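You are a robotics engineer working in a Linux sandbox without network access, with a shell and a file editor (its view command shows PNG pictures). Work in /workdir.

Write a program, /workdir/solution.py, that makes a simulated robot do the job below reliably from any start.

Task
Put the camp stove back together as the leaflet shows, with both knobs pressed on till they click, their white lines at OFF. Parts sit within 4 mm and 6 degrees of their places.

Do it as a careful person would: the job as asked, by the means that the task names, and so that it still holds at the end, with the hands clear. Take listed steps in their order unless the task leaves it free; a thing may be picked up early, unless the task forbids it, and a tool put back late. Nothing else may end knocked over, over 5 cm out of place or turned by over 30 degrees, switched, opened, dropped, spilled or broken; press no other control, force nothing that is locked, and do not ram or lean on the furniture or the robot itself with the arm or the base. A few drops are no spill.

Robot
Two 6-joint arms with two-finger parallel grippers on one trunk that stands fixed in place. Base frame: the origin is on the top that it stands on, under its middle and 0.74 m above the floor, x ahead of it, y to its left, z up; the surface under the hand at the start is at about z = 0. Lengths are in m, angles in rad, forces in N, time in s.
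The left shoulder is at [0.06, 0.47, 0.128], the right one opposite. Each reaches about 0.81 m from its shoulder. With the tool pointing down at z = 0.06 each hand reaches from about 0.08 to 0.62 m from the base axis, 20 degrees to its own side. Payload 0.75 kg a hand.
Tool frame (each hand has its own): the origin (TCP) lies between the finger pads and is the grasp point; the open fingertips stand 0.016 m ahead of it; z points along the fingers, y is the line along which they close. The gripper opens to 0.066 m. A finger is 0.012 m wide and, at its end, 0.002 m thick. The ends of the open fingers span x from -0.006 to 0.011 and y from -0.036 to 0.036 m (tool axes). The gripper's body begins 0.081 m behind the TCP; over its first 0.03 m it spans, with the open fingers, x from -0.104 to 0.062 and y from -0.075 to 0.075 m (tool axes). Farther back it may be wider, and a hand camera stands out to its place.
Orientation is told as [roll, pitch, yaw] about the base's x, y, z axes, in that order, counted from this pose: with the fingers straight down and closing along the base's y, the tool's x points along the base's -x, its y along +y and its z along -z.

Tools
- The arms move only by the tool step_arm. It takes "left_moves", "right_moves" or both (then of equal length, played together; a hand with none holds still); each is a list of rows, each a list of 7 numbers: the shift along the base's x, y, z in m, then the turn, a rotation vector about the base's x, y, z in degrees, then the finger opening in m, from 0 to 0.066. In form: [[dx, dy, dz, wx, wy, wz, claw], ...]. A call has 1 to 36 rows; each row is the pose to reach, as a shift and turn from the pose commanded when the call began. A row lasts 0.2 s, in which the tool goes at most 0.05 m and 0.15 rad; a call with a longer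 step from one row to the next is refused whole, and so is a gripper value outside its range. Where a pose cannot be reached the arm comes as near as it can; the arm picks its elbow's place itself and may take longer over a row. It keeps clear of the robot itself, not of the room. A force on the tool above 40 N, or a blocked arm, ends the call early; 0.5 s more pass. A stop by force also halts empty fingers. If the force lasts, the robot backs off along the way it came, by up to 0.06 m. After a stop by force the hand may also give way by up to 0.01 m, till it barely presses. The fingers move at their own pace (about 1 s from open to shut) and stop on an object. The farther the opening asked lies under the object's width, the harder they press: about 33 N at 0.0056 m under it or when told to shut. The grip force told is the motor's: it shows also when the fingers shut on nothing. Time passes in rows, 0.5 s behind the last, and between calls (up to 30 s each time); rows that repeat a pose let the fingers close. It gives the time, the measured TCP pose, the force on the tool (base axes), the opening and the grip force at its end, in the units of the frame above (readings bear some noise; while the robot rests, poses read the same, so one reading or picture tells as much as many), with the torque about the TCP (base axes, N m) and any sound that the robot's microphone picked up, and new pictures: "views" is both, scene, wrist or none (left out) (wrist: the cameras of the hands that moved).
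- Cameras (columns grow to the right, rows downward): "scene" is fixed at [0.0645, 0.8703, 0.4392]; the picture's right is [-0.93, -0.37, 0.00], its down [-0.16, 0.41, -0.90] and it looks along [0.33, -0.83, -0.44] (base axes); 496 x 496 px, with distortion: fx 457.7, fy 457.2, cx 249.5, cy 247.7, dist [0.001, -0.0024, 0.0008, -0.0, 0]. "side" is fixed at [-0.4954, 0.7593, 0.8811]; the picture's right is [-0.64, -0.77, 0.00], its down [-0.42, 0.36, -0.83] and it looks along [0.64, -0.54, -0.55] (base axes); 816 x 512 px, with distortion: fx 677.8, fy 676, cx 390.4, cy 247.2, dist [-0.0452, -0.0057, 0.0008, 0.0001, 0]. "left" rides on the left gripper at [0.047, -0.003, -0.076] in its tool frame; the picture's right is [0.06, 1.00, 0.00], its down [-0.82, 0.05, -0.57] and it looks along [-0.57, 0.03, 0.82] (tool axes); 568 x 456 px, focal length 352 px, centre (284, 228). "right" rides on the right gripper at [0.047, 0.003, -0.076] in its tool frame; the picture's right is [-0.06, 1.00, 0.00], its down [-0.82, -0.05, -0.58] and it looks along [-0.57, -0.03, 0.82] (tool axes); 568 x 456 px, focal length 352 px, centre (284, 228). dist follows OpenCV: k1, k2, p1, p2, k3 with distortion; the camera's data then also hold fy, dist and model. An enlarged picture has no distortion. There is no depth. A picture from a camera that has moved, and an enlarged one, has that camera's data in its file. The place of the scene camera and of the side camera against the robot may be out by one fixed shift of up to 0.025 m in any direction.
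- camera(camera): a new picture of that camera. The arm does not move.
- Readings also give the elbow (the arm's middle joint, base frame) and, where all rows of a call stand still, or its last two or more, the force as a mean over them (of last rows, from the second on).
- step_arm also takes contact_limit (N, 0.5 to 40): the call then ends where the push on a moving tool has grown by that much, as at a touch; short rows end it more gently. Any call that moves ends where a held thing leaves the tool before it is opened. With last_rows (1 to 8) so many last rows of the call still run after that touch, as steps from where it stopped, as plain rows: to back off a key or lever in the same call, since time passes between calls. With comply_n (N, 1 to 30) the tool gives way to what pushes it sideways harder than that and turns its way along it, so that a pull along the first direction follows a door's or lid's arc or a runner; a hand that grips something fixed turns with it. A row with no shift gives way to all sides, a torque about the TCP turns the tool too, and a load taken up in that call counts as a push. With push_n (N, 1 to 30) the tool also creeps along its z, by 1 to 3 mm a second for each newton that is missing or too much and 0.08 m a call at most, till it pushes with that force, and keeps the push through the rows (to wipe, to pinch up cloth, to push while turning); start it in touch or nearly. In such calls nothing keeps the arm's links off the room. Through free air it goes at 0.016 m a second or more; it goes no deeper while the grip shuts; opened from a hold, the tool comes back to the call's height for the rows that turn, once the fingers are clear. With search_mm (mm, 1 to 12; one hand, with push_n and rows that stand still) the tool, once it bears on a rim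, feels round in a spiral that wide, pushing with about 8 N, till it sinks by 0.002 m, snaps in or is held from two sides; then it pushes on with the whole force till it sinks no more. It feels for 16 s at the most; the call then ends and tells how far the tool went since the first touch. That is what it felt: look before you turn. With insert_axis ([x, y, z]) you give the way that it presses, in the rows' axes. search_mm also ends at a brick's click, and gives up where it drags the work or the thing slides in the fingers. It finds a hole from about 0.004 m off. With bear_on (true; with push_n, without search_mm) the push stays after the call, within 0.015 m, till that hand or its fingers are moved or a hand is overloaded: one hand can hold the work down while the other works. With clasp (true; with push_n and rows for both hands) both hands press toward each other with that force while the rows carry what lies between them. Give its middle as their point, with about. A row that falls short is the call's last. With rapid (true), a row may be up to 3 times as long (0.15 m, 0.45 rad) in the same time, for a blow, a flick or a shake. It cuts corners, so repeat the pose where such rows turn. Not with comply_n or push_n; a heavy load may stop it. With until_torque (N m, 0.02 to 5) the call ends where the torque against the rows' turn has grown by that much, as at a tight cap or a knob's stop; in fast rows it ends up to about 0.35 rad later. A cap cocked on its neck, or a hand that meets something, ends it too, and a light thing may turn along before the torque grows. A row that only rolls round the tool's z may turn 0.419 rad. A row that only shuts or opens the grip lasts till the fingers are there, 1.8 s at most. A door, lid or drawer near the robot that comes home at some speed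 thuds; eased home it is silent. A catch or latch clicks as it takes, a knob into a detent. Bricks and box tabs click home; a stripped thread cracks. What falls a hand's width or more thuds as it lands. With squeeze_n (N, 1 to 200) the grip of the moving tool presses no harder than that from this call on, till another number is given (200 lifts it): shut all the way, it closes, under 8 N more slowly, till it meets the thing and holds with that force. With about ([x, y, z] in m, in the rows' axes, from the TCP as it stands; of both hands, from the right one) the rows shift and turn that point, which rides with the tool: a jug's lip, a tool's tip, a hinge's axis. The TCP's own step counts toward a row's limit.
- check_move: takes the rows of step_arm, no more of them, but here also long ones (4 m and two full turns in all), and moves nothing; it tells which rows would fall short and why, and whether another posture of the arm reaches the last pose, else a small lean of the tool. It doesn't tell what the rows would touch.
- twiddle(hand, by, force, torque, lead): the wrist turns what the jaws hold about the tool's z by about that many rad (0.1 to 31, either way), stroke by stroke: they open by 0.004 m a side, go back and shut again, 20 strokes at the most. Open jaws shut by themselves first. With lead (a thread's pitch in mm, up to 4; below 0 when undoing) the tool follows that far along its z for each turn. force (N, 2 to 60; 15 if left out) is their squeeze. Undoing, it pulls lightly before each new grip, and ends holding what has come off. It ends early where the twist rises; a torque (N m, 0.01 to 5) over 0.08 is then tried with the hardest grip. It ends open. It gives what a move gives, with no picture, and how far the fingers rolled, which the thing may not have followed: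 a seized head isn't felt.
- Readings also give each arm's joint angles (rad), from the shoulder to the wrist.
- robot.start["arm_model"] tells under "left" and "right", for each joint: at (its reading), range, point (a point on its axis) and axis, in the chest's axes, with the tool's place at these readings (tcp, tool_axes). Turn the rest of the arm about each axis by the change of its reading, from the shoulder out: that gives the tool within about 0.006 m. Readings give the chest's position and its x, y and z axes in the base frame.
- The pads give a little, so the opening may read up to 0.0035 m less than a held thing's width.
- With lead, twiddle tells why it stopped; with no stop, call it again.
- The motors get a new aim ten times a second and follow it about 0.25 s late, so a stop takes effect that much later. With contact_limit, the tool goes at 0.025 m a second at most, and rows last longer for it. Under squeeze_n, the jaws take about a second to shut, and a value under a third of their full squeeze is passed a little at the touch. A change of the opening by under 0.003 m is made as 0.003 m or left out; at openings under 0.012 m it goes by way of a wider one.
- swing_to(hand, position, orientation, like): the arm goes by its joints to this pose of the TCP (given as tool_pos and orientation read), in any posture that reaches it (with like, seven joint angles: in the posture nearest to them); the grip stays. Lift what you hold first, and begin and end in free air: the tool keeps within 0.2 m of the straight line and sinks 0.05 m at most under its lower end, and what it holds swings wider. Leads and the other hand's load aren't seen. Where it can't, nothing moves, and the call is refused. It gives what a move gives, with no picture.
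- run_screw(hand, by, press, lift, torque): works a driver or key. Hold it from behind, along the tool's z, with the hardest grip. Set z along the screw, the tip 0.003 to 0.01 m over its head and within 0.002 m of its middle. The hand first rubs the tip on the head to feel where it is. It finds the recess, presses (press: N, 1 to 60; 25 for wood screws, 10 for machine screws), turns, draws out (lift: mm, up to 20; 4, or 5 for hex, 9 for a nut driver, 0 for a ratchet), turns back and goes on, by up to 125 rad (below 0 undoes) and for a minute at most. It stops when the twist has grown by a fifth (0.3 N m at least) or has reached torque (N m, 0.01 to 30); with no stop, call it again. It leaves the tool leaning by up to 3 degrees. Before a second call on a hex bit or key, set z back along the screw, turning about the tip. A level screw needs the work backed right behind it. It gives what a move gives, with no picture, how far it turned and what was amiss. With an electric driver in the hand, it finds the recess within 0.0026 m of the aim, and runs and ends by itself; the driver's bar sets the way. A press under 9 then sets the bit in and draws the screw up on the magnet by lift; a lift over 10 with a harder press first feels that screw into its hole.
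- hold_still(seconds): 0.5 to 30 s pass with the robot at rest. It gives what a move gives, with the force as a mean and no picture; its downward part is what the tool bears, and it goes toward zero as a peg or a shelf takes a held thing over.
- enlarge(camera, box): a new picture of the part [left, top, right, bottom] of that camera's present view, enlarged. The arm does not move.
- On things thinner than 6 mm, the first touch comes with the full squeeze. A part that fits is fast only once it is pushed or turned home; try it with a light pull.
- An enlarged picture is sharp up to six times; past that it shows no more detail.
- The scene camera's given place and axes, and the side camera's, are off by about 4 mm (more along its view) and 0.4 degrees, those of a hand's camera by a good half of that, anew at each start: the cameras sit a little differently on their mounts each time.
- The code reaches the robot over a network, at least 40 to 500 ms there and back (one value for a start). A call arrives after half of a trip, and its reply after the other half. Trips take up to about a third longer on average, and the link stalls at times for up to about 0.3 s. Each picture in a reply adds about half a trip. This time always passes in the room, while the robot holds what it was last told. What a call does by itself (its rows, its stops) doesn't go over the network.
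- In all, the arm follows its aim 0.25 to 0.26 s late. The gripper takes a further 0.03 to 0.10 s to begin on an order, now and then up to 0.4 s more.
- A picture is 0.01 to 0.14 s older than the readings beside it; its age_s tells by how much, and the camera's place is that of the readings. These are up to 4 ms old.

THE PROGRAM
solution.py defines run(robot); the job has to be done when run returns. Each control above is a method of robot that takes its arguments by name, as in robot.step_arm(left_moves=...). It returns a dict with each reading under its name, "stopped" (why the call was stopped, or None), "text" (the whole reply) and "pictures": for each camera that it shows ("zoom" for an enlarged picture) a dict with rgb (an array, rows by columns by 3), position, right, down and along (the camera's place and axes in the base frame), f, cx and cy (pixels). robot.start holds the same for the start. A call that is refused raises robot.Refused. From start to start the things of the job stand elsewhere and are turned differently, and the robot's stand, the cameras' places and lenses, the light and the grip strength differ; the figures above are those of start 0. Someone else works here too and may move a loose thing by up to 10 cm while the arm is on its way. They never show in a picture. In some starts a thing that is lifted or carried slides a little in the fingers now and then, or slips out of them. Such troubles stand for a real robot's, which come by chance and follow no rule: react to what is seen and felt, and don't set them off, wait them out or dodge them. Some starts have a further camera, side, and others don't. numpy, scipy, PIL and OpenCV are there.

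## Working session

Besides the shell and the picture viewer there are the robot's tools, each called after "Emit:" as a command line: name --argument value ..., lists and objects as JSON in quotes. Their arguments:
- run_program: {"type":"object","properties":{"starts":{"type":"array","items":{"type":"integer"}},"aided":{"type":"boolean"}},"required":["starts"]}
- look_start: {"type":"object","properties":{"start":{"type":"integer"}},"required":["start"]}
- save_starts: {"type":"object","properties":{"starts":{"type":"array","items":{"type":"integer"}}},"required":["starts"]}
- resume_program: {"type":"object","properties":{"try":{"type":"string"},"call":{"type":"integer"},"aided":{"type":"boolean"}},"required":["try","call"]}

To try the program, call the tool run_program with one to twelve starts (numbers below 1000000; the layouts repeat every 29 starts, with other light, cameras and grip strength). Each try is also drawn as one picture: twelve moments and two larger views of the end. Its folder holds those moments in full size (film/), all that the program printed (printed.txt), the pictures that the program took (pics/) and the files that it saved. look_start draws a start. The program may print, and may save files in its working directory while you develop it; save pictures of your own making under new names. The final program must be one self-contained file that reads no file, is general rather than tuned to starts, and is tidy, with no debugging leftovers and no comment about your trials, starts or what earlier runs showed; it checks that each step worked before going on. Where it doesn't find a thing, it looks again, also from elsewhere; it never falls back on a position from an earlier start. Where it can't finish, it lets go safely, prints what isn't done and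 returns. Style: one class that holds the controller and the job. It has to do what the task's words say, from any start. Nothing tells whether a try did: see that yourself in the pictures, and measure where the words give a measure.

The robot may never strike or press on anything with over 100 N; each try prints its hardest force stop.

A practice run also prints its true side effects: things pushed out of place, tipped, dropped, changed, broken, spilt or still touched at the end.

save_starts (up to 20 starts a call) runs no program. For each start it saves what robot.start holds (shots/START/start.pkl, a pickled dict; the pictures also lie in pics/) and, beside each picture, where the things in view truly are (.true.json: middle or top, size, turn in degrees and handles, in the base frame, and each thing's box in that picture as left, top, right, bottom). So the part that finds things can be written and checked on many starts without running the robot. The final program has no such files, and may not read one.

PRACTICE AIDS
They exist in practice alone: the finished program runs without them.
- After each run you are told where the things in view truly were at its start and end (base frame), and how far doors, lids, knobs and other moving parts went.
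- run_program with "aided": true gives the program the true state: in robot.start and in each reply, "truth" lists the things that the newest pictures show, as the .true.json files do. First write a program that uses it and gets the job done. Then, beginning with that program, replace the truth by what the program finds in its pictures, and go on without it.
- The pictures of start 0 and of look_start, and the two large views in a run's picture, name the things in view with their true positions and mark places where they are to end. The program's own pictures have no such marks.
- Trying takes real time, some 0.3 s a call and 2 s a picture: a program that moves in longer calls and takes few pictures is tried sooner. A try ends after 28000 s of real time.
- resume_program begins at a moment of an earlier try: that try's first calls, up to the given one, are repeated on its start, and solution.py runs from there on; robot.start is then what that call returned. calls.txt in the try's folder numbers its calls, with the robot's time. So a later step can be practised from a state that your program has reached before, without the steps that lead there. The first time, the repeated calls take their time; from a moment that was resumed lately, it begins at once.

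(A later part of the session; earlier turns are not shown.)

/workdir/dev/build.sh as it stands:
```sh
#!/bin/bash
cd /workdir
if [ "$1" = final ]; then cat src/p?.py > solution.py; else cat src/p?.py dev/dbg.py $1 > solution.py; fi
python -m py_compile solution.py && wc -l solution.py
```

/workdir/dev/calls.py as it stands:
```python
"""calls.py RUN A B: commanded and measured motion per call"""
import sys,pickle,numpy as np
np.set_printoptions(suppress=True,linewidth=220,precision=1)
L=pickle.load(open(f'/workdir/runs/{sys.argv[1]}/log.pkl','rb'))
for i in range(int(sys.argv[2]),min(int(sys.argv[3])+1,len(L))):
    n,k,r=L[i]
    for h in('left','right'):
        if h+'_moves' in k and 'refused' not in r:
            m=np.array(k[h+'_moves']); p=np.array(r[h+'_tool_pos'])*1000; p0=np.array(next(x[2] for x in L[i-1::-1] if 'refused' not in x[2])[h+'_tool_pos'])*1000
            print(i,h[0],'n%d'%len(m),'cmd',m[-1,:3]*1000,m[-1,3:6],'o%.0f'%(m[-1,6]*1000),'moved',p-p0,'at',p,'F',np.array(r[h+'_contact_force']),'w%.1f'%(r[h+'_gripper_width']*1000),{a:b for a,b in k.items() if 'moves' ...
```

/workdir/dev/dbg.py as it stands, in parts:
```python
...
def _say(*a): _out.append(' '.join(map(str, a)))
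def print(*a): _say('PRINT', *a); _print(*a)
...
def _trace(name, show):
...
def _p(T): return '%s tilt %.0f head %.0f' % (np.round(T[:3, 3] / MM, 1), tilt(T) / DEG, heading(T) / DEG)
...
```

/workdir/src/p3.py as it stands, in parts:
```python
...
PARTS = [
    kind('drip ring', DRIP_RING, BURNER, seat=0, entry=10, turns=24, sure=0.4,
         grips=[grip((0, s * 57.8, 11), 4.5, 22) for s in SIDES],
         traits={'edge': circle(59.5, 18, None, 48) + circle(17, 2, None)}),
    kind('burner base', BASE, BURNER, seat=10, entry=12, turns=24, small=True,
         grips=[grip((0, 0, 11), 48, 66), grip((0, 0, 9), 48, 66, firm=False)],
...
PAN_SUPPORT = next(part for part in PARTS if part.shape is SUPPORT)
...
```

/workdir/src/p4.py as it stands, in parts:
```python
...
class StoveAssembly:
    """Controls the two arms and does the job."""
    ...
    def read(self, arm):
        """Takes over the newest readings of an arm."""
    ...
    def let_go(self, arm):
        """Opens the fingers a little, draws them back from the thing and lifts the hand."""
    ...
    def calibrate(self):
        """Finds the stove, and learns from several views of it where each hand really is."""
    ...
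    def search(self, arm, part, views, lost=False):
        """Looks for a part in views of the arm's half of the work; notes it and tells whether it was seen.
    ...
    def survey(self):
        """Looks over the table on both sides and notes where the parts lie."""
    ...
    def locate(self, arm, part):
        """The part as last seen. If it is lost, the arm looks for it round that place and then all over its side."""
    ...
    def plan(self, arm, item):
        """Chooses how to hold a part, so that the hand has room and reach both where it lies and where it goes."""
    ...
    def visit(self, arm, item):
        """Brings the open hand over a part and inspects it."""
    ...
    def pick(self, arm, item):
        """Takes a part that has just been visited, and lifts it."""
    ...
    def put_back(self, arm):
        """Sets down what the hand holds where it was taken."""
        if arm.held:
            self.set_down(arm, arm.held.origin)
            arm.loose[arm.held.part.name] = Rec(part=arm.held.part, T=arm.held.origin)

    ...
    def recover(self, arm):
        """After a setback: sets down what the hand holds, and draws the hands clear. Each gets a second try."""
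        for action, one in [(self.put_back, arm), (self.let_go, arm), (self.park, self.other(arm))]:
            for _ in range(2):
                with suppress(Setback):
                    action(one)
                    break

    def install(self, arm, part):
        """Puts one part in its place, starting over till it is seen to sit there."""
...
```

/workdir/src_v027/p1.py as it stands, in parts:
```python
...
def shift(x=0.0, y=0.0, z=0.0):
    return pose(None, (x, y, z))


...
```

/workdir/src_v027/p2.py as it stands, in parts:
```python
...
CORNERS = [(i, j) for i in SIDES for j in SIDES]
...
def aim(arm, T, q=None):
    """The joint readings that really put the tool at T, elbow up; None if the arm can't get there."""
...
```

Emit:
resume_program --try "027_start1034" --call 59

```text
start 1034: the program ran to its end; ended at 904 s after 512 calls; force stops 0; side effects: none; picture: runs/029_start1034/film.png
truly, at the start (base frame, m): steel drip ring middle [0.239, 0.266, 0.017], turned -98.0 degrees; grey burner base middle [0.266, 0.382, 0.018], turned -122.0 degrees; brass flame ring middle [0.349, 0.416, 0.019], turned -90.0 degrees; black burner disc middle [0.429, 0.416, 0.018], turned -90.0 degrees; black pan support middle [0.445, 0.267, 0.042], turned 9.0 degrees; green wind shield middle [0.596, 0.326, 0.056], turned 0.0 degrees; steel drip ring middle [0.316, -0.355, 0.017], turned -90.0 degrees; grey burner base middle [0.271, -0.49, 0.018], turned -90.0 degrees; brass flame ring middle [0.351, -0.49, 0.019], turned -90.0 degrees; black burner disc middle [0.431, -0.49, 0.018], turned -90.0 degrees; black pan support middle [0.486, -0.36, 0.042], turned -90.0 degrees; green wind shield middle [0.598, -0.4, 0.056], turned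 0.0 degrees; red gas knob middle [0.527, 0.431, 0.021], turned -12.0 degrees; red gas knob middle [0.533, -0.515, 0.021], turned -52.0 degrees; green camp stove middle [0.374, -0.039, 0.048], turned -90.0 degrees; left stove parts board middle [0.424, 0.326, 0.017], turned -90.0 degrees
truly, at the end (base frame, m): steel drip ring middle [0.403, 0.059, 0.069], turned -109.0 degrees; grey burner base middle [0.402, 0.059, 0.08], turned -144.0 degrees; brass flame ring middle [0.402, 0.058, 0.092], turned -115.0 degrees; black burner disc middle [0.401, 0.058, 0.102], turned -102.0 degrees; black pan support middle [0.403, 0.059, 0.094], turned -90.0 degrees; green wind shield middle [0.394, 0.154, 0.108], turned 90.0 degrees; steel drip ring middle [0.401, -0.137, 0.069], turned -99.0 degrees; grey burner base middle [0.402, -0.137, 0.08], turned -44.0 degrees; brass flame ring middle [0.402, -0.136, 0.092], turned -44.0 degrees; black burner disc middle [0.403, -0.136, 0.102], turned -94.0 degrees; black pan support middle [0.403, -0.137, 0.094], turned -90.0 degrees; green wind shield middle [0.393, -0.235, 0.108], turned -90.0 degrees; red gas knob middle [0.279, 0.059, 0.073], turned -90.0 degrees; red gas knob middle [0.279, -0.137, 0.073], turned -90.0 degrees; right stove parts board middle [0.426, -0.4, 0.017], turned -90.0 degrees; left stove parts board middle [0.428, 0.326, 0.017], turned -90.0 degrees
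The stove is assembled.
```

```bash
cd /workdir && head -70 runs/029_start1034/trace.txt | cut -c1-190; python dev/calls.py 029_start1034 22 45 | cut -c1-170
```

```text
#7 t118 calibrate [(3, array([388.8, -32.6,  16. ])), (3, array([376.5, -30.2,  13.7]))]
#17 t138 search left drip ring False
#17 t138 search left burner base [270.7 388.2   5.9] tilt 4 head 5
#17 t138 search left flame ring [352.3 423.7  10.8] tilt 1 head 5
#17 t138 search left burner disc [433.7 422.9   8.9] tilt 7 head -1
#17 t138 search left pan support [450.1 275.5   7.4] tilt 0 head 9
#17 t138 search left knob [530.5 440.1   8.2] tilt 2 head 76
#17 t138 search left wind shield [601.6 335.8   5.6] tilt 0 head 91
#17 t138 search right drip ring [ 386.9 -347.9    8.7] tilt 3 head 0
#17 t138 search right burner base [ 277.4 -483.5    6.9] tilt 3 head -1
#17 t138 search right flame ring [ 357.5 -482.     8.4] tilt 2 head -0
#17 t138 search right burner disc [ 436.8 -480.2   10.4] tilt 1 head 5
#17 t138 search right pan support [ 489.2 -348.9    7.5] tilt 0 head 1
#17 t138 search right knob [ 539.1 -503.3    9.4] tilt 1 head 37
#17 t138 search right wind shield [ 603.7 -386.9    5.7] tilt 0 head 91
#19 t147 search left drip ring False
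#21 t153 search left drip ring [410.2  67.8  61.3] tilt 0 head 10
#22 t157 install DONE left drip ring
#22 t157 plan right drip ring w4 lean -0 pick 60 place 45
#24 t161 inspect [ 387.6 -348.     7.3] tilt 0 head 1
#24 t161 plan right drip ring w4 lean -0 pick 61 place 45
#26 t165 refit m0.72 [ 388.1 -347.8    7.1] tilt 1 head 1
#30 t170 approach short -0.0 aside 0.6
#36 t181 measure_held True seen+ m0.53 w3.0 rot[-1.7 -1.5  0.2] pos[  0.1 -57.4 -23.1] off rot[-2.  -0.3  0.3] pos[ 5.4  0.6 39.3]
#38 t184 approach short -4.1 aside 1.6
#39 t185 measure_held True seen+ m0.56 w3.0 rot[-0.4 -0.6  0. ] pos[  0.9 -58.6 -25.9] off rot[ 1.4  1.4 -0.3] pos[-0.3 -2.5 13. ]
#41 t187 approach short 0.1 aside 0.7
#45 t192 measure_held True seen+ m0.29 w3.0 rot[-4.  -2.6  0.1] pos[  1.3 -58.8 -24.8] off rot[-4.1 -4.2  0.5] pos[ 0.6 -1.5 -0.1]
#45 t192 insert FAILED
#47 t195 measure_held True seen+ m0.60 w3.0 rot[-0.2  0.2 -0.5] pos[  0.9 -58.5 -26.5] off rot[ 0.  -0.4 -0.2] pos[ 0.5  0.7 38.5]
#56 t206 approach short -0.9 aside 0.9
#57 t208 measure_held True seen+ m0.47 w3.0 rot[ 0.2 -0.2 -0.6] pos[  0.7 -58.4 -26.4] off rot[ 0.5 -0.3 -0.3] pos[-1.   0.4 19.2]
#60 t211 approach short 0.4 aside 0.2
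#64 t216 measure_held True seen+ m0.37 w3.0 rot[-3.7 -3.  -0.4] pos[  1.3 -58.8 -24.8] off rot[-4.1 -2.4  0.2] pos[ 0.6 -1.1  1.6]
#64 t216 insert FAILED
#66 t219 measure_held True seen+ m0.60 w3.0 rot[-0.1  0.  -1. ] pos[  0.9 -58.5 -26.4] off rot[-0.3  1.4 -0.6] pos[ 1.7  0.5 39.7]
#69 t223 approach short 0.7 aside 0.7
#70 t224 measure_held True seen+ m0.51 w3.0 rot[ 0.4 -0.5 -1.8] pos[  0.7 -58.4 -26.3] off rot[ 0.6 -0.7 -0.9] pos[-0.4 -0.8 20.8]
#77 t233 approach short 0.9 aside 0.5
#82 t239 measure_held True seen+ m0.25 w3.0 rot[-3.7 -2.8 -1.7] pos[  0.8 -58.7 -25. ] off rot[-4.3 -1.3  0.1] pos[ 0.3 -1.4 -1.2]
# placed rot[-0.3 -0.  -0. ] pos[-0.6  0.3 -1.1] 0.66
#87 t248 install DONE right drip ring
#87 t248 plan left burner base w48 lean -0 pick -25 place -45
#89 t251 inspect [270.2 388.    6.6] tilt 1 head -114
#89 t251 plan left burner base w48 lean -0 pick -24 place -45
#91 t255 refit m0.69 [270.1 387.9   7.1] tilt 1 head -114
#94 t259 approach short 0.9 aside 0.0
#98 t267 measure_held True seen+ m0.31 w46.6 rot[-1.2  2.3  0.1] pos[ -2.6  -0.2 -23.8] off rot[-1.1  3.6  0.6] pos[ 1.2 -1.7 40.8]
#103 t274 approach short -0.2 aside 0.8
#104 t275 measure_held True seen+ m0.33 w46.6 rot[-0.5  0.9  0.1] pos[ -2.5  -0.1 -23.8] off rot[ 0.5 -1.9  0.2] pos[-0.7  1.1 21.4]
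#108 t280 approach short 0.0 aside 0.9
#112 t285 measure_held True seen+ m0.65 w46.6 rot[0.6 7.1 0.1] pos[ -4.    0.1 -23.6] off rot[1.1 7.  0.2] pos[0.  0.1 0.7]
#112 t285 insert FAILED
#114 t288 measure_held True seen+ m0.28 w46.6 rot[0.3 6.8 0.1] pos[ -3.9   0.1 -23.6] off rot[0.8 6.3 0.4] pos[ 3.3 -0.5 43.4]
#118 t293 approach short -0.6 aside 0.3
#119 t294 measure_held True seen+ m0.26 w46.6 rot[0.6 6.6 0. ] pos[ -3.9   0.1 -23.6] off rot[ 0.3 -0.6 -0. ] pos[-0.4  0.4 21.4]
#128 t305 approach short -2.4 aside 0.5
#132 t310 measure_held True seen+ m0.29 w46.6 rot[0.7 6.6 0. ] pos[ -3.9   0.1 -23.6] off rot[-0.2  0.1 -0.1] pos[-0.5  0.1 -0.8]
# placed rot[ 0.1  0.5 -0. ] pos[-0.6  0.4 -1.3] 0.72
#137 t319 install DONE left burner base
#137 t319 plan right burner base w48 lean -0 pick -1 place 45
#139 t323 inspect [ 277.8 -484.4    7. ] tilt 1 head -1
#139 t323 plan right burner base w48 lean -0 pick -1 place 45
#141 t326 refit m0.66 [ 277.9 -484.6    7.2] tilt 1 head -1
#145 t331 approach short -0.0 aside 0.6
#149 t340 measure_held True seen+ m0.25 w47.4 rot[-0.1  1.5 -0. ] pos[ -2.8  -0.1 -23.3] off rot[-0.   2.3 -0. ] pos[-0.2 -0.7 41.5]
#153 t345 approach short -0.8 aside 0.8
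#154 t346 measure_held True seen+ m0.67 w47.4 rot[0.  1.5 0. ] pos[ -2.8  -0.1 -23.3] off rot[ 0.  -0.4 -0.1] pos[-0.9 -0.1 21.4]
#161 t355 approach short -0.7 aside 0.5
#166 t361 measure_held True seen+ m0.31 w47.4 rot[0.4 3.2 0. ] pos[ -3.   -0.  -23.2] off rot[ 0.5  2.3 -0.2] pos[ 0.6 -0.2 -0.9]
22 l n5 cmd [ 89.8  24.7 -61.8] [ -9.1 -18.6  14.2] o66 moved [ 95.2  24.8 -63.7] at [360.6 341.3 210.8] F [ 7.1 -2.4  4.3] w65.9  
23 r n9 cmd [-136.8   16.6 -139.2] [ 7.  -1.5 57.5] o66 moved [-140.5   12.2 -132.9] at [ 337.1 -334.7  103.4] F [ 8.2  2.7 -0.3] w65.9  
24 r n1 cmd [-0.  0.  0.] [-0.  0.  0.] o66 moved [-0.5 -0.1 -0.4] at [ 336.6 -334.8  103. ] F [9.2 2.8 0.6] w65.9 {'views': 'wrist'} 
25 r n4 cmd [  0.4   3.6 -63.2] [-3.9 -0.8  0.9] o22 moved [  1.2   5.1 -52.6] at [ 337.8 -329.7   50.4] F [ 1.5 -1.2  3.7] w21.8  
26 r n1 cmd [0. 0. 0.] [-0. -0. -0.] o22 moved [-0.1  0.2 -0.6] at [ 337.7 -329.5   49.8] F [ 1.4 -0.6  3.8] w21.8 {'views': 'wrist'} 
27 r n1 cmd [ 1.8  2.5 -8.5] [-0.4  0.1  0.2] o22 moved [ 0.8  1.9 -7.4] at [ 338.5 -327.6   42.4] F [0.4 0.7 4.2] w21.8  
28 r n1 cmd [ 0.7  0.2 -5.2] [-0.5  0.1  0.1] o22 moved [ 0.6  0.4 -5.9] at [ 339.1 -327.2   36.5] F [-0.8 -1.4  3.3] w21.8  
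29 r n1 cmd [-0.4 -0.7 -2.7] [ 0.1  0.2 -0.5] o22 moved [-0.4 -0.1 -3.3] at [ 338.7 -327.3   33.2] F [-1.2 -1.9  1.7] w21.8  
30 r n1 cmd [ 0.3 -0.6 -1.5] [ 0.4 -0.2 -0.3] o22 moved [ 1.   0.2 -1.4] at [ 339.7 -327.1   31.8] F [1.2 1.1 3.8] w21.8  
31 r n1 cmd [0. 0. 0.] [-0. -0.  0.] o0 moved [ 0.7 -0.5 -0.3] at [ 340.4 -327.6   31.5] F [3.  0.1 7.3] w3.0  
32 r n1 cmd [ 1.3  2.3 16.5] [ 0.3 -0.7  0.6] o0 moved [-3.9 -2.2  2.8] at [ 336.5 -329.8   34.3] F [ 1.  -0.2 -6.9] w3.0  
33 r n3 cmd [-39.7   1.4   1.8] [ 1.  -1.6 -0. ] o0 moved [-35.8   3.5   7.3] at [ 300.7 -326.3   41.6] F [ 6.5  3.5 -2.1] w3.0  
34 r n2 cmd [ 2.4 -0.3 28.2] [-0.5  0.4 -0.2] o0 moved [-1.4 -1.2 25.8] at [ 299.3 -327.5   67.4] F [ 0.7  0.6 -6.9] w3.0  
35 r n13 cmd [ 64.5 232.1  49.8] [ -0.1  -1.5 -15.9] o0 moved [ 69.8 232.7  54. ] at [369.1 -94.8 121.4] F [ -6.9 -10.5  -3.7] w3.0  
36 r n1 cmd [0. 0. 0.] [-0. -0.  0.] o0 moved [ 0.1  0.7 -0.1] at [369.2 -94.1 121.3] F [-7.  -9.8 -3.2] w3.0 {'views': 'wrist'} 
37 r n1 cmd [-1.6 -8.1 -7.8] [ 1.3  1.7 -0.1] o0 moved [ -3.5  -4.5 -14.9] at [365.7 -98.6 106.4] F [5.4 7.  1.3] w3.0  
38 r n1 cmd [ 0.9 -0.2 -0.2] [ 0.9 -0.3 -0.2] o0 moved [ 1.5 -1.7 -6.7] at [ 367.2 -100.3   99.7] F [7.7 9.9 0.4] w3.0  
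39 r n1 cmd [ 0. -0.  0.] [-0. -0. -0.] o0 moved [ 0.  -0.3 -0.1] at [ 367.2 -100.6   99.6] F [7.8 9.7 0.4] w3.0 {'views': 'wrist'} 
40 r n1 cmd [-3.3  2.6  2.3] [ 0.1 -2.7  0.3] o0 moved [-1.6  2.2  0.5] at [365.6 -98.4 100.1] F [ 9.9 11.1 -0.1] w3.0  
41 r n1 cmd [-1.  -0.3 -1.8] [-0.  -0.1  0.1] o0 moved [-0.9 -0.9 -1.7] at [364.7 -99.3  98.4] F [ 9.1 11.1 -0.4] w3.0  
42 r n1 cmd [-0.2 -0.2 -7.2] [ 0.2 -0.2  0.2] o0 moved [-0.4 -0.4 -6. ] at [364.3 -99.7  92.4] F [ 9.1 11.7 -0.9] w3.0  
43 r n1 cmd [-0.2 -0.2 -7.2] [ 0.3 -0.2  0.2] o0 moved [ 0.2  0.1 -3.6] at [364.5 -99.6  88.8] F [8.3 9.6 1.5] w3.0  
44 r n1 cmd [-0.2 -0.2 -6.6] [ 0.3 -0.2  0.2] o0 moved [-0.1 -0.5 -5.4] at [ 364.4 -100.1   83.4] F [8.  7.  0.6] w3.0  
45 r n1 cmd [0. 0. 0.] [-0.  0.  0.] o0 moved [ 0.  -0.1  0.2] at [ 364.4 -100.2   83.6] F [ 5.5  4.2 -1.4] w3.0 {'views': 'wrist'} 
```

```bash
cd /workdir && grep -A1 "plan right pan support" runs/029_start1034/trace.txt | head -3; cat > /tmp/ins.py <<'E'
import re,glob,collections
C=collections.Counter();N=collections.Counter();out=collections.defaultdict(list)
for f in sorted(glob.glob('runs/02[4569]*/trace.txt')):
    L=open(f).read().split('\n'); cur=None; streak=0
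    for i,l in enumerate(L):
        m=re.search(r'plan (left|right) ([a-z ]+?) w\d',l)
        if m: cur=m[2]; streak=0
        if 'install DONE' in l: N[cur]+=1
        if 'insert FAILED' in l:
            C[cur]+=1; streak+=1
            p=L[i-1]
            out[cur].append('%s s%d %s'%(f[5:-10],streak,p[p.find('off'):] if 'off' in p else p[-30:]))
print(C,N)
for k,v in out.items():
    print(k); print('\n'.join(v))
E
python /tmp/ins.py
```

```text
#317 t595 plan right pan support w6 lean -0 pick 1 place 0
#319 t599 inspect [ 489.7 -350.     7.4] tilt 0 head 1
#319 t599 plan right pan support w6 lean -0 pick 1 place 0
Counter({'drip ring': 10, 'pan support': 9, 'knob': 4, 'burner base': 4, 'wind shield': 3, 'burner disc': 3, 'flame ring': 2}) Counter({'burner base': 70, 'flame ring': 70, 'burner disc': 70, 'pan support': 70, 'knob': 70, 'wind shield': 70, 'drip ring': 69, None: 1})
pan support
024_start38 s1  approach short -2.0 aside 2.6
025_start64 s1  approach short -2.3 aside 1.9
025_start71 s1 off rot[-0.   0.1  0. ] pos[1.2 1.1 2.8]
025_start71 s1 off rot[-0.1  0.1 -0.1] pos[1.2 1.9 3.3]
025_start72 s1 off rot[0.  0.  0.2] pos[ 0.3 -2.5  2.7]
025_start75 s1 off rot[ 0.2  0.  -0.2] pos[ 2.6 -0.9  3.3]
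026_start76 s1 off rot[ 0.  -0.2 -0. ] pos[3.2 1.9 3.9]
026_start79 s1 off rot[-0.  -0.2 -0.1] pos[1.7 2.  3.7]
026_start86 s1 off rot[ 0.  -0.2  0.2] pos[1.4 1.8 2.6]
drip ring
024_start54 s1 off rot[ 3.9 -4.6 -0.1] pos[0.8 1.4 0.5]
025_start60 s1  approach short -2.2 aside 2.0
025_start65 s1 off rot[ 3.9 -3.2 -0.4] pos[ 0.6  1.9 -0.6]
025_start74 s1  approach short -2.9 aside 4.1
026_start63 s1 off rot[ 2.1 -1.1 -1. ] pos[1.9 0.3 2.7]
026_start66 s1 off rot[-0.  -2.7 -0.1] pos[-0.7  0.4  3.7]
026_start82 s1  approach short -4.7 aside 2.1
026_start86 s1 off rot[ 0.3  1.1 -0.6] pos[ 3.1  1.3 -2.7]
029_start1034 s1 off rot[-4.1 -4.2  0.5] pos[ 0.6 -1.5 -0.1]
029_start1034 s2 off rot[-4.1 -2.4  0.2] pos[ 0.6 -1.1  1.6]
knob
024_start54 s1  approach short -2.6 aside 2.9
025_start62 s1  approach short -3.0 aside 2.0
025_start65 s1 ouch': [0.0005, 0.0, -0.0003]}
026_start79 s1  approach short -2.9 aside 2.5
wind shield
024_start54 s1  approach short -2.2 aside 2.9
025_start71 s1 off rot[0.3 0.8 0.1] pos[-0.1 -3.3 31.8]
026_start86 s1 off rot[ 0.1 -0.8  0.3] pos[ 3.6  3.3 31.2]
burner base
024_start55 s1 off rot[-0.9  9.4 -0.2] pos[-0.3 -0.2  1.1]
025_start60 s1 off rot[ 1.9 -2.2 -0.3] pos[-0.2 -0.5  8.1]
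025_start64 s1  approach short -2.1 aside 2.4
029_start1034 s1 off rot[1.1 7.  0.2] pos[0.  0.1 0.7]
burner disc
025_start60 s1 off rot[ 1.7 -2.8 -0.1] pos[-2.8 -0.4  0. ]
026_start66 s1  approach short -2.2 aside 1.8
026_start77 s1 off rot[-4.8 -3.6 -0.5] pos[ 0.9 -1.5  6.1]
flame ring
025_start62 s1  approach short -2.1 aside 2.1
026_start82 s1  approach short -2.5 aside 2.7
```

```bash
cd /workdir && cat > dev/x_cover.py <<'E'

def _cover(S, arm, part, rng):
    support = S.locate(arm, PAN_SUPPORT); target = arm.loose[part.name]
    S.visit(arm, support); S.pick(arm, support)
    held, room = arm.held, S.room(arm, None, target)
    for _ in range(300):
        off = np.r_[rng.uniform(-0.085, 0.03), -arm.side * rng.uniform(-0.01, 0.085)]
        T = shift(*(target.T[:2, 3] + off - held.origin[:2, 3])) @ held.origin
        rel = (inv(T) @ target.T)[:2, 3]
        legs = min(norm(rel - np.array(c) * 0.066) for c in CORNERS)
        if legs > part.radius + 0.014 and room(T @ held.plan.hold) > 0.008 and aim(arm, T @ held.plan.hold) is not None:
            held.origin = T; break
    _say('COVER', arm.name, part.name, rel * 1000)
    S.put_back(arm); S.let_go(arm)
def _job(robot):
    S = StoveAssembly(robot); S.calibrate(); S.survey()
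    rng = np.random.default_rng(int(abs(robot.start['left_tool_pos'][0]) * 1e4))
    which = {a.name: PARTS[k] for a, k in zip(S.arms, rng.permutation([rng.integers(1, 3), 3]))}
    for part in PARTS[:5]:
        for arm in S.arms:
            try:
                if which[arm.name] is part: _cover(S, arm, part, rng)
            except Setback as e:
                _say('COVER FAILED', e); S.recover(arm)
            try: S.install(arm, part)
            except Setback as e:
                print('INSTALL FAILED', e); S.recover(arm); arm.loose.pop(part.name, 0)
_trace('make_room', lambda s, r, arm, part, support: _p(arm.loose['pan support'].T))
E
dev/build.sh dev/x_cover.py
```

```text
1653 solution.py
```

Emit:
run_program --starts '[0,1,4,5,6,9]'

```text
start 0: the program ran to its end; ended at 615 s after 460 calls; force stops 0; side effects: none; picture: runs/030_start0/film.png
truly, at the start (base frame, m): steel drip ring middle [0.281, 0.28, 0.017], turned 89.0 degrees; grey burner base middle [0.216, 0.382, 0.015], turned -101.0 degrees; brass flame ring middle [0.344, 0.409, 0.019], turned -91.0 degrees; black burner disc middle [0.424, 0.407, 0.018], turned -91.0 degrees; black pan support middle [0.476, 0.276, 0.042], turned -91.0 degrees; green wind shield middle [0.589, 0.314, 0.056], turned -1.0 degrees; steel drip ring middle [0.326, -0.354, 0.017], turned -93.0 degrees; grey burner base middle [0.104, -0.302, 0.01], turned -42.0 degrees; brass flame ring middle [0.229, -0.516, 0.013], turned 29.0 degrees; black burner disc middle [0.433, -0.495, 0.018], turned -93.0 degrees; black pan support middle [0.496, -0.368, 0.042], turned -93.0 degrees; green wind shield middle [0.605, -0.414, 0.056], turned -3.0 degrees; red gas knob middle [0.542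, 0.409, 0.021], turned -177.0 degrees; red gas knob middle [0.532, -0.529, 0.021], turned -106.0 degrees; green camp stove middle [0.374, -0.039, 0.048], turned -90.0 degrees; left stove parts board middle [0.417, 0.317, 0.017], turned -91.0 degrees
truly, at the end (base frame, m): steel drip ring middle [0.401, 0.059, 0.069], turned 60.0 degrees; grey burner base middle [0.402, 0.059, 0.08], turned -57.0 degrees; brass flame ring middle [0.402, 0.06, 0.092], turned -125.0 degrees; black burner disc middle [0.402, 0.06, 0.102], turned -44.0 degrees; black pan support middle [0.402, 0.06, 0.094], turned -90.0 degrees; green wind shield middle [0.589, 0.314, 0.056], turned -1.0 degrees; steel drip ring middle [0.401, -0.137, 0.069], turned -76.0 degrees; grey burner base middle [0.401, -0.137, 0.08], turned -64.0 degrees; brass flame ring middle [0.402, -0.137, 0.092], turned 64.0 degrees; black burner disc middle [0.401, -0.136, 0.102], turned -48.0 degrees; black pan support middle [0.402, -0.138, 0.094], turned -90.0 degrees; green wind shield middle [0.605, -0.414, 0.056], turned -3.0 degrees; red gas knob middle [0.542, 0.409, 0.021], turned -177.0 degrees; red gas knob middle [0.532, -0.529, 0.021], turned -106.0 degrees; right stove parts board middle [0.434, -0.405, 0.017], turned -93.0 degrees; left stove parts board middle [0.417, 0.317, 0.017], turned -91.0 degrees
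Setback with the right burner base: there is no room to take it
Setback with the right burner base: there is no room to take it
Setback with the right burner base: there is no room to take it
Setback with the right burner base: it is not where it was
Setback with the right burner base: there is no room to take it
Setback with the right burner base: there is no room to take it
Setback with the right burner base: there is no room to take it
Setback with the left pan support: it is not where it was

start 1: the program ran to its end; ended at 964 s after 578 calls; force stops 0; side effects: none; picture: runs/030_start1/film.png
truly, at the start (base frame, m): steel drip ring middle [0.314, 0.29, 0.017], turned -89.0 degrees; grey burner base middle [0.158, 0.328, 0.01], turned -146.0 degrees; brass flame ring middle [0.346, 0.426, 0.019], turned -89.0 degrees; black burner disc middle [0.426, 0.428, 0.018], turned -89.0 degrees; black pan support middle [0.484, 0.299, 0.042], turned -89.0 degrees; green wind shield middle [0.595, 0.341, 0.056], turned 1.0 degrees; steel drip ring middle [0.33, -0.353, 0.017], turned -91.0 degrees; grey burner base middle [0.225, -0.467, 0.014], turned 125.0 degrees; brass flame ring middle [0.363, -0.489, 0.019], turned -91.0 degrees; black burner disc middle [0.443, -0.489, 0.018], turned -91.0 degrees; black pan support middle [0.5, -0.36, 0.042], turned -91.0 degrees; green wind shield middle [0.611, -0.401, 0.056], turned -1.0 degrees; red gas knob middle [0.523, 0.415, 0.021], turned 66.0 degrees; red gas knob middle [0.523, -0.49, 0.021], turned -91.0 degrees; green camp stove middle [0.374, -0.039, 0.048], turned -90.0 degrees; left stove parts board middle [0.423, 0.338, 0.017], turned -89.0 degrees
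truly, at the end (base frame, m): steel drip ring middle [0.401, 0.059, 0.069], turned -101.0 degrees; grey burner base middle [0.402, 0.059, 0.08], turned -135.0 degrees; brass flame ring middle [0.402, 0.059, 0.092], turned -41.0 degrees; black burner disc middle [0.402, 0.06, 0.102], turned -125.0 degrees; black pan support middle [0.402, 0.058, 0.094], turned -180.0 degrees; green wind shield middle [0.595, 0.341, 0.056], turned 1.0 degrees; steel drip ring middle [0.402, -0.136, 0.069], turned -72.0 degrees; grey burner base middle [0.402, -0.137, 0.08], turned 166.0 degrees; brass flame ring middle [0.403, -0.137, 0.092], turned -43.0 degrees; black burner disc middle [0.403, -0.136, 0.102], turned -139.0 degrees; black pan support middle [0.381, -0.197, 0.112], turned -168.0 degrees; green wind shield middle [0.632, -0.4, 0.055], turned -1.0 degrees; red gas knob middle [0.523, 0.415, 0.021], turned 66.0 degrees; red gas knob middle [0.563, -0.513, 0.021], turned 163.0 degrees; left stove parts board middle [0.423, 0.338, 0.017], turned -89.0 degrees; green camp stove middle [0.374, -0.039, 0.048], turned -90.0 degrees
Setback with the right pan support: it is not where it was
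Setback with the right pan support: the fingers missed it
Setback with the right pan support: it is not where it was
Setback with the right pan support: the fingers missed it
Setback with the right pan support: the fingers missed it
Setback with the right pan support: it is not where it was
Setback with the right pan support: the fingers missed it
Setback with the right pan support: it is not where it was
Setback with the right pan support: the fingers missed it
Setback with the right pan support: it is not where it was
Setback with the right pan support: it is not where it was
Setback with the right pan support: it is not where it was
Setback with the right pan support: it is not where it was
Setback with the right pan support: the fingers missed it
Setback with the right pan support: it is not where it was
INSTALL FAILED the right pan support could not be put in its place

start 4: the program ran to its end; ended at 1319 s after 756 calls; force stops 0; side effects: none; picture: runs/030_start4/film.png
truly, at the start (base frame, m): steel drip ring middle [0.33, 0.352, 0.017], turned -38.0 degrees; grey burner base middle [0.212, 0.485, 0.01], turned -30.0 degrees; brass flame ring middle [0.309, 0.482, 0.017], turned 177.0 degrees; black burner disc middle [0.438, 0.485, 0.018], turned -82.0 degrees; black pan support middle [0.511, 0.364, 0.042], turned -82.0 degrees; green wind shield middle [0.616, 0.42, 0.056], turned 8.0 degrees; steel drip ring middle [0.307, -0.287, 0.017], turned 89.0 degrees; grey burner base middle [0.22, -0.407, 0.014], turned -130.0 degrees; brass flame ring middle [0.349, -0.451, 0.019], turned -92.0 degrees; black burner disc middle [0.429, -0.454, 0.018], turned -92.0 degrees; black pan support middle [0.49, -0.327, 0.042],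 turned -92.0 degrees; green wind shield middle [0.6, -0.371, 0.056], turned -2.0 degrees; red gas knob middle [0.517, 0.471, 0.021], turned -86.0 degrees; red gas knob middle [0.557, -0.437, 0.021], turned 49.0 degrees; green camp stove middle [0.374, 0.011, 0.048], turned -90.0 degrees; left stove parts board middle [0.446, 0.395, 0.017], turned -82.0 degrees
truly, at the end (base frame, m): steel drip ring middle [0.402, 0.108, 0.069], turned -51.0 degrees; grey burner base middle [0.402, 0.11, 0.08], turned -71.0 degrees; brass flame ring middle [0.401, 0.11, 0.092], turned -139.0 degrees; black burner disc middle [0.397, 0.122, 0.108], turned -138.0 degrees; black pan support middle [0.403, 0.108, 0.095], turned -90.0 degrees; green wind shield middle [0.614, 0.428, 0.056], turned 5.0 degrees; steel drip ring middle [0.401, -0.087, 0.069], turned 101.0 degrees; grey burner base middle [0.402, -0.087, 0.08], turned -139.0 degrees; brass flame ring middle [0.402, -0.088, 0.092], turned -43.0 degrees; black burner disc middle [0.402, -0.088, 0.102], turned -51.0 degrees; black pan support middle [0.403, -0.086, 0.094], turned 0.0 degrees; green wind shield middle [0.6, -0.371, 0.056], turned -2.0 degrees; red gas knob middle [0.519, 0.484, 0.021], turned -89.0 degrees; red gas knob middle [0.557, -0.437, 0.021], turned 49.0 degrees; right stove parts board middle [0.428, -0.364, 0.017], turned -92.0 degrees; left stove parts board middle [0.443, 0.412, 0.017], turned -85.0 degrees
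Setback with the left burner disc: it is not where it was
Setback with the left burner disc: it slipped out of the fingers
Setback with the left burner disc: it is not where it was
Setback with the left burner disc: it is not where it was
Setback with the left burner disc: it is nowhere to be seen
Setback with the left burner disc: it is nowhere to be seen
Setback with the left burner disc: it is nowhere to be seen
Setback with the left burner disc: it is not where it was
Setback with the left burner disc: it is nowhere to be seen
Setback with the left burner disc: it is not where it was
Setback with the left burner disc: it is nowhere to be seen
Setback with the left burner disc: it is not where it was
Setback with the left burner disc: there is no room to take it
Setback with the left burner disc: there is no room to take it
Setback with the left burner disc: it is nowhere to be seen
INSTALL FAILED the left burner disc could not be put in its place
Setback with the right burner disc: it slipped out of the fingers
Setback with the right burner disc: something next to it was moved
Setback with the right burner disc: there is no room to take it
Setback with the left pan support: it is not where it was
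Setback with the left pan support: it is not where it was
Setback with the left pan support: the fingers missed it
Setback with the left pan support: the fingers missed it

start 5: the program ran to its end; ended at 412 s after 345 calls; force stops 0; side effects: none; picture: runs/030_start5/film.png
truly, at the start (base frame, m): steel drip ring middle [0.339, 0.263, 0.017], turned 14.0 degrees; grey burner base middle [0.257, 0.397, 0.018], turned -143.0 degrees; brass flame ring middle [0.367, 0.413, 0.019], turned -89.0 degrees; black burner disc middle [0.447, 0.415, 0.018], turned -89.0 degrees; black pan support middle [0.505, 0.286, 0.042], turned -89.0 degrees; green wind shield middle [0.616, 0.329, 0.056], turned 1.0 degrees; steel drip ring middle [0.329, -0.359, 0.017], turned -89.0 degrees; grey burner base middle [0.242, -0.477, 0.015], turned -60.0 degrees; brass flame ring middle [0.366, -0.493, 0.019], turned -89.0 degrees; black burner disc middle [0.446, -0.492, 0.018], turned -89.0 degrees; black pan support middle [0.499, -0.361, 0.042], turned -89.0 degrees; green wind shield middle [0.612, -0.399, 0.056], turned 1.0 degrees; red gas knob middle [0.554, 0.437, 0.021], turned -130.0 degrees; red gas knob middle [0.518, -0.537, 0.018], turned 86.0 degrees; green camp stove middle [0.374, -0.039, 0.048], turned -90.0 degrees; left stove parts board middle [0.444, 0.324, 0.017], turned -89.0 degrees
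truly, at the end (base frame, m): steel drip ring middle [0.401, 0.059, 0.069], turned 18.0 degrees; grey burner base middle [0.402, 0.06, 0.08], turned -166.0 degrees; brass flame ring middle [0.403, 0.06, 0.092], turned -128.0 degrees; black burner disc middle [0.402, 0.06, 0.102], turned -79.0 degrees; black pan support middle [0.403, 0.06, 0.094], turned 180.0 degrees; green wind shield middle [0.616, 0.329, 0.056], turned 1.0 degrees; steel drip ring middle [0.402, -0.136, 0.069], turned -79.0 degrees; grey burner base middle [0.402, -0.138, 0.08], turned -6.0 degrees; brass flame ring middle [0.402, -0.138, 0.092], turned -36.0 degrees; black burner disc middle [0.402, -0.139, 0.102], turned 41.0 degrees; black pan support middle [0.402, -0.138, 0.094], turned -90.0 degrees; green wind shield middle [0.612, -0.399, 0.056], turned 1.0 degrees; red gas knob middle [0.554, 0.437, 0.021], turned -130.0 degrees; red gas knob middle [0.518, -0.537, 0.018], turned 86.0 degrees; left stove parts board middle [0.444, 0.325, 0.017], turned -89.0 degrees; right stove parts board middle [0.44, -0.402, 0.017], turned -89.0 degrees
Setback with the right burner disc: there is no room to take it

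start 6: the program ran to its end; ended at 454 s after 383 calls; force stops 0; side effects: none; picture: runs/030_start6/film.png
truly, at the start (base frame, m): steel drip ring middle [0.325, 0.329, 0.017], turned -87.0 degrees; grey burner base middle [0.162, 0.375, 0.01], turned 87.0 degrees; brass flame ring middle [0.354, 0.465, 0.019], turned -87.0 degrees; black burner disc middle [0.434, 0.469, 0.018], turned -87.0 degrees; black pan support middle [0.494, 0.342, 0.042], turned -87.0 degrees; green wind shield middle [0.605, 0.387, 0.056], turned 3.0 degrees; steel drip ring middle [0.324, -0.307, 0.017], turned 83.0 degrees; grey burner base middle [0.189, -0.21, 0.01], turned 141.0 degrees; brass flame ring middle [0.274, -0.471, 0.017], turned -74.0 degrees; black burner disc middle [0.44, -0.49, 0.012], turned -105.0 degrees; black pan support middle [0.484, -0.314, 0.042], turned -90.0 degrees; green wind shield middle [0.596, -0.354, 0.056], turned 0.0 degrees; red gas knob middle [0.514, 0.473, 0.021], turned -87.0 degrees; red gas knob middle [0.55, -0.465, 0.021], turned 149.0 degrees; green camp stove middle [0.374, 0.011, 0.048], turned -90.0 degrees; left stove parts board middle [0.433, 0.379, 0.017], turned -87.0 degrees
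truly, at the end (base frame, m): steel drip ring middle [0.402, 0.11, 0.069], turned -122.0 degrees; grey burner base middle [0.402, 0.109, 0.08], turned 141.0 degrees; brass flame ring middle [0.401, 0.11, 0.092], turned -129.0 degrees; black burner disc middle [0.402, 0.109, 0.102], turned -87.0 degrees; black pan support middle [0.402, 0.11, 0.094], turned -180.0 degrees; green wind shield middle [0.604, 0.387, 0.056], turned 3.0 degrees; steel drip ring middle [0.401, -0.086, 0.069], turned 111.0 degrees; grey burner base middle [0.401, -0.087, 0.08], turned 141.0 degrees; brass flame ring middle [0.4, -0.087, 0.092], turned -35.0 degrees; black burner disc middle [0.401, -0.087, 0.102], turned 155.0 degrees; black pan support middle [0.401, -0.087, 0.094], turned 0.0 degrees; green wind shield middle [0.596, -0.354, 0.056], turned 0.0 degrees; red gas knob middle [0.514, 0.473, 0.021], turned -87.0 degrees; red gas knob middle [0.55, -0.465, 0.021], turned 149.0 degrees; right stove parts board middle [0.424, -0.354, 0.017], turned -90.0 degrees; left stove parts board middle [0.433, 0.379, 0.017], turned -87.0 degrees
Setback with the right burner disc: there is no room to take it
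Setback with the right burner disc: there is no room to take it
Setback with the right burner disc: there is no room to take it
Setback with the right burner disc: something next to it was moved

start 9: the program ran to its end; ended at 1068 s after 757 calls; force stops 8, the hardest at 61 N; side effects: none; picture: runs/030_start9/film.png
truly, at the start (base frame, m): steel drip ring middle [0.29, 0.282, 0.017], turned 168.0 degrees; grey burner base middle [0.208, 0.437, 0.015], turned -13.0 degrees; brass flame ring middle [0.335, 0.412, 0.019], turned -89.0 degrees; black burner disc middle [0.415, 0.413, 0.018], turned -89.0 degrees; black pan support middle [0.473, 0.284, 0.042], turned -89.0 degrees; green wind shield middle [0.584, 0.326, 0.056], turned 1.0 degrees; steel drip ring middle [0.327, -0.376, 0.017], turned -87.0 degrees; grey burner base middle [0.222, -0.381, 0.01], turned 83.0 degrees; brass flame ring middle [0.369, -0.509, 0.019], turned -87.0 degrees; black burner disc middle [0.449, -0.505, 0.018], turned -87.0 degrees; black pan support middle [0.497, -0.372, 0.042], turned -87.0 degrees; green wind shield middle [0.611, -0.407, 0.056], turned 3.0 degrees; red gas knob middle [0.518, 0.398, 0.021], turned 38.0 degrees; red gas knob middle [0.567, -0.541, 0.018], turned 53.0 degrees; green camp stove middle [0.374, -0.039, 0.048], turned -90.0 degrees; left stove parts board middle [0.412, 0.323, 0.017], turned -89.0 degrees
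truly, at the end (base frame, m): steel drip ring middle [0.402, 0.058, 0.069], turned 152.0 degrees; grey burner base middle [0.402, 0.058, 0.08], turned 41.0 degrees; brass flame ring middle [0.401, 0.058, 0.092], turned -128.0 degrees; black burner disc middle [0.4, 0.057, 0.102], turned -177.0 degrees; black pan support middle [0.404, 0.058, 0.094], turned 90.0 degrees; green wind shield middle [0.572, 0.33, 0.056], turned 2.0 degrees; steel drip ring middle [0.403, -0.137, 0.069], turned -81.0 degrees; grey burner base middle [0.403, -0.137, 0.08], turned 97.0 degrees; brass flame ring middle [0.402, -0.137, 0.092], turned -31.0 degrees; black burner disc middle [0.402, -0.138, 0.102], turned -9.0 degrees; black pan support middle [0.452, -0.408, 0.042], turned 150.0 degrees; green wind shield middle [0.599, -0.417, 0.056], turned 3.0 degrees; red gas knob middle [0.516, 0.397, 0.021], turned 33.0 degrees; red gas knob middle [0.56, -0.557, 0.017], turned 67.0 degrees; right stove parts board middle [0.427, -0.425, 0.017], turned -87.0 degrees; left stove parts board middle [0.402, 0.324, 0.017], turned -88.0 degrees
Setback with the left burner disc: it is not where it was
Setback with the left burner disc: stopped in row 1 (left hand): the force on the tool passed its limit at 40 N (the readings are from after the stop); the commanded pose is now the measured one
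Setback with the left burner disc: the fingers did not get to it
Setback with the left burner disc: it is not where it was
Setback with the left burner disc: a pose is out of reach
Setback with the right burner disc: there is no room to take it
Setback with the right burner disc: stopped in row 1 (right hand): the force on the tool passed its limit at 40 N (the readings are from after the stop); the commanded pose is now the measured one
Setback with the right burner disc: it is not where it was
Setback with the right burner disc: it is not where it was
Setback with the right burner disc: it has swung in the fingers
Setback with the right burner disc: stopped in row 4 (right hand): the force on the tool passed its limit at 49 N (the readings are from after the stop); the commanded pose is now the measured one
Setback with the right pan support: it is not where it was
Setback with the right pan support: it is not where it was
Setback with the right pan support: the fingers missed it
Setback with the right pan support: the fingers missed it
Setback with the right pan support: the fingers missed it
Setback with the right pan support: the fingers missed it
Setback with the right pan support: the fingers missed it
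Setback with the right pan support: the fingers missed it
Setback with the right pan support: the fingers missed it
Setback with the right pan support: the fingers missed it
Setback with the right pan support: the fingers missed it
Setback with the right pan support: the fingers missed it
Setback with the right pan support: the fingers missed it
Setback with the right pan support: the fingers missed it
Setback with the right pan support: the fingers missed it
INSTALL FAILED the right pan support could not be put in its place
```

```bash
cd /workdir && f(){ grep -v -E "measure_held|approach|^# placed|sight_stove|SETBACK|insert" runs/030_start$1/trace.txt | sed -E 's/  +/ /g' | cut -c1-130; }; f 1 | awk '/COVER right/{p=1} p' | head -70
```

```text
COVER right burner disc [ 49. -20.7]
#286 t426 plan right burner disc w57 lean 20 pick 36 place -15
#288 t431 inspect [ 449.7 -481.1 10.4] tilt 1 head 6
#288 t431 plan right burner disc w57 lean 20 pick 36 place -15
#290 t435 refit m0.58 [ 449.8 -481.1 10.3] tilt 1 head 6
#316 t474 install DONE right burner disc
#316 t474 plan left pan support w6 lean -10 pick 2 place -90
#318 t477 inspect [266.1 404.8 2.5] tilt 2 head 2
#318 t477 plan left pan support w6 lean -10 pick 2 place -90
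#320 t480 refit m0.85 [266.1 405.1 2.2] tilt 2 head 2
#372 t549 install DONE left pan support
#372 t549 plan right pan support w6 lean -0 pick 0 place 0
#374 t552 search right pan support False
#374 t552 search right knob [ 570.3 -503.3 9.6] tilt 4 head -105
#374 t552 search right wind shield [ 631.8 -394.1 10.5] tilt 4 head 88
PRINT Setback with the right pan support: it is not where it was
#380 t563 search right pan support False
#382 t567 search right pan support False
#384 t572 search right pan support [ 389.3 -168.5 47.4] tilt 20 head 13
#384 t572 plan right pan support w6 lean -10 pick 12 place 0
#386 t578 inspect [ 389.6 -168.5 46.4] tilt 19 head 14
#386 t578 plan right pan support w6 lean -10 pick 12 place 0
#388 t582 refit m0.58 [ 389.7 -168.7 46.5] tilt 19 head 13
PRINT Setback with the right pan support: the fingers missed it
#399 t597 search right pan support [ 388.9 -164.5 37.6] tilt 20 head 13
#399 t597 plan right pan support w6 lean -10 pick 12 place 0
#401 t605 inspect [ 387.3 -166.7 45.5] tilt 26 head 13
#401 t605 plan right pan support w6 lean -0 pick 103 place 0
PRINT Setback with the right pan support: it is not where it was
#410 t622 search right pan support False
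#412 t628 search right pan support [ 390.1 -169. 45.9] tilt 19 head 13
#412 t628 plan right pan support w6 lean -10 pick 12 place 0
#414 t635 inspect [ 389.4 -168.5 46.1] tilt 19 head 13
#414 t635 plan right pan support w6 lean -10 pick 12 place 0
#416 t638 refit m0.55 [ 389.4 -168.6 46.5] tilt 19 head 13
PRINT Setback with the right pan support: the fingers missed it
#429 t657 search right pan support False
#431 t663 search right pan support [ 390. -169.4 46.2] tilt 19 head 13
#431 t663 plan right pan support w6 lean -10 pick 12 place 0
#433 t669 inspect [ 389.8 -168.7 46.2] tilt 19 head 13
#433 t669 plan right pan support w6 lean -10 pick 12 place 0
#435 t672 refit m0.54 [ 389.7 -168.8 46.3] tilt 18 head 13
PRINT Setback with the right pan support: the fingers missed it
#446 t688 search right pan support [ 389.3 -164.7 37.3] tilt 20 head 13
#446 t688 plan right pan support w6 lean -10 pick 12 place 0
#448 t696 inspect [ 387.9 -167.1 45.3] tilt 26 head 13
#448 t696 plan right pan support w6 lean -0 pick 103 place 0
PRINT Setback with the right pan support: it is not where it was
#457 t712 search right pan support False
#459 t719 search right pan support [ 390.6 -169.7 46. ] tilt 20 head 13
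#459 t719 plan right pan support w6 lean -10 pick 12 place 0
#461 t726 inspect [ 390.1 -169. 45.9] tilt 19 head 13
#461 t726 plan right pan support w6 lean -10 pick 12 place 0
#463 t729 refit m0.55 [ 390.1 -169. 46.3] tilt 18 head 13
PRINT Setback with the right pan support: the fingers missed it
#475 t746 search right pan support [ 389.7 -165. 37.3] tilt 19 head 13
#475 t746 plan right pan support w6 lean -10 pick 12 place 0
#477 t754 inspect [ 387.9 -167.3 44.8] tilt 26 head 13
#477 t754 plan right pan support w6 lean -0 pick 103 place 0
PRINT Setback with the right pan support: it is not where it was
#486 t771 search right pan support False
#488 t778 search right pan support [ 389.7 -169.5 46.1] tilt 19 head 13
#488 t778 plan right pan support w6 lean -10 pick 12 place 0
#490 t785 inspect [ 390. -169.1 45.8] tilt 19 head 13
#490 t785 plan right pan support w6 lean -10 pick 12 place 0
#492 t788 refit m0.55 [ 390. -169.2 46.2] tilt 18 head 13
PRINT Setback with the right pan support: the fingers missed it
#504 t806 search right pan support [ 389.6 -165.3 37.2] tilt 19 head 13
#504 t806 plan right pan support w6 lean -10 pick 12 place 0
#506 t813 inspect [ 387.9 -167. 45.1] tilt 26 head 13
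```

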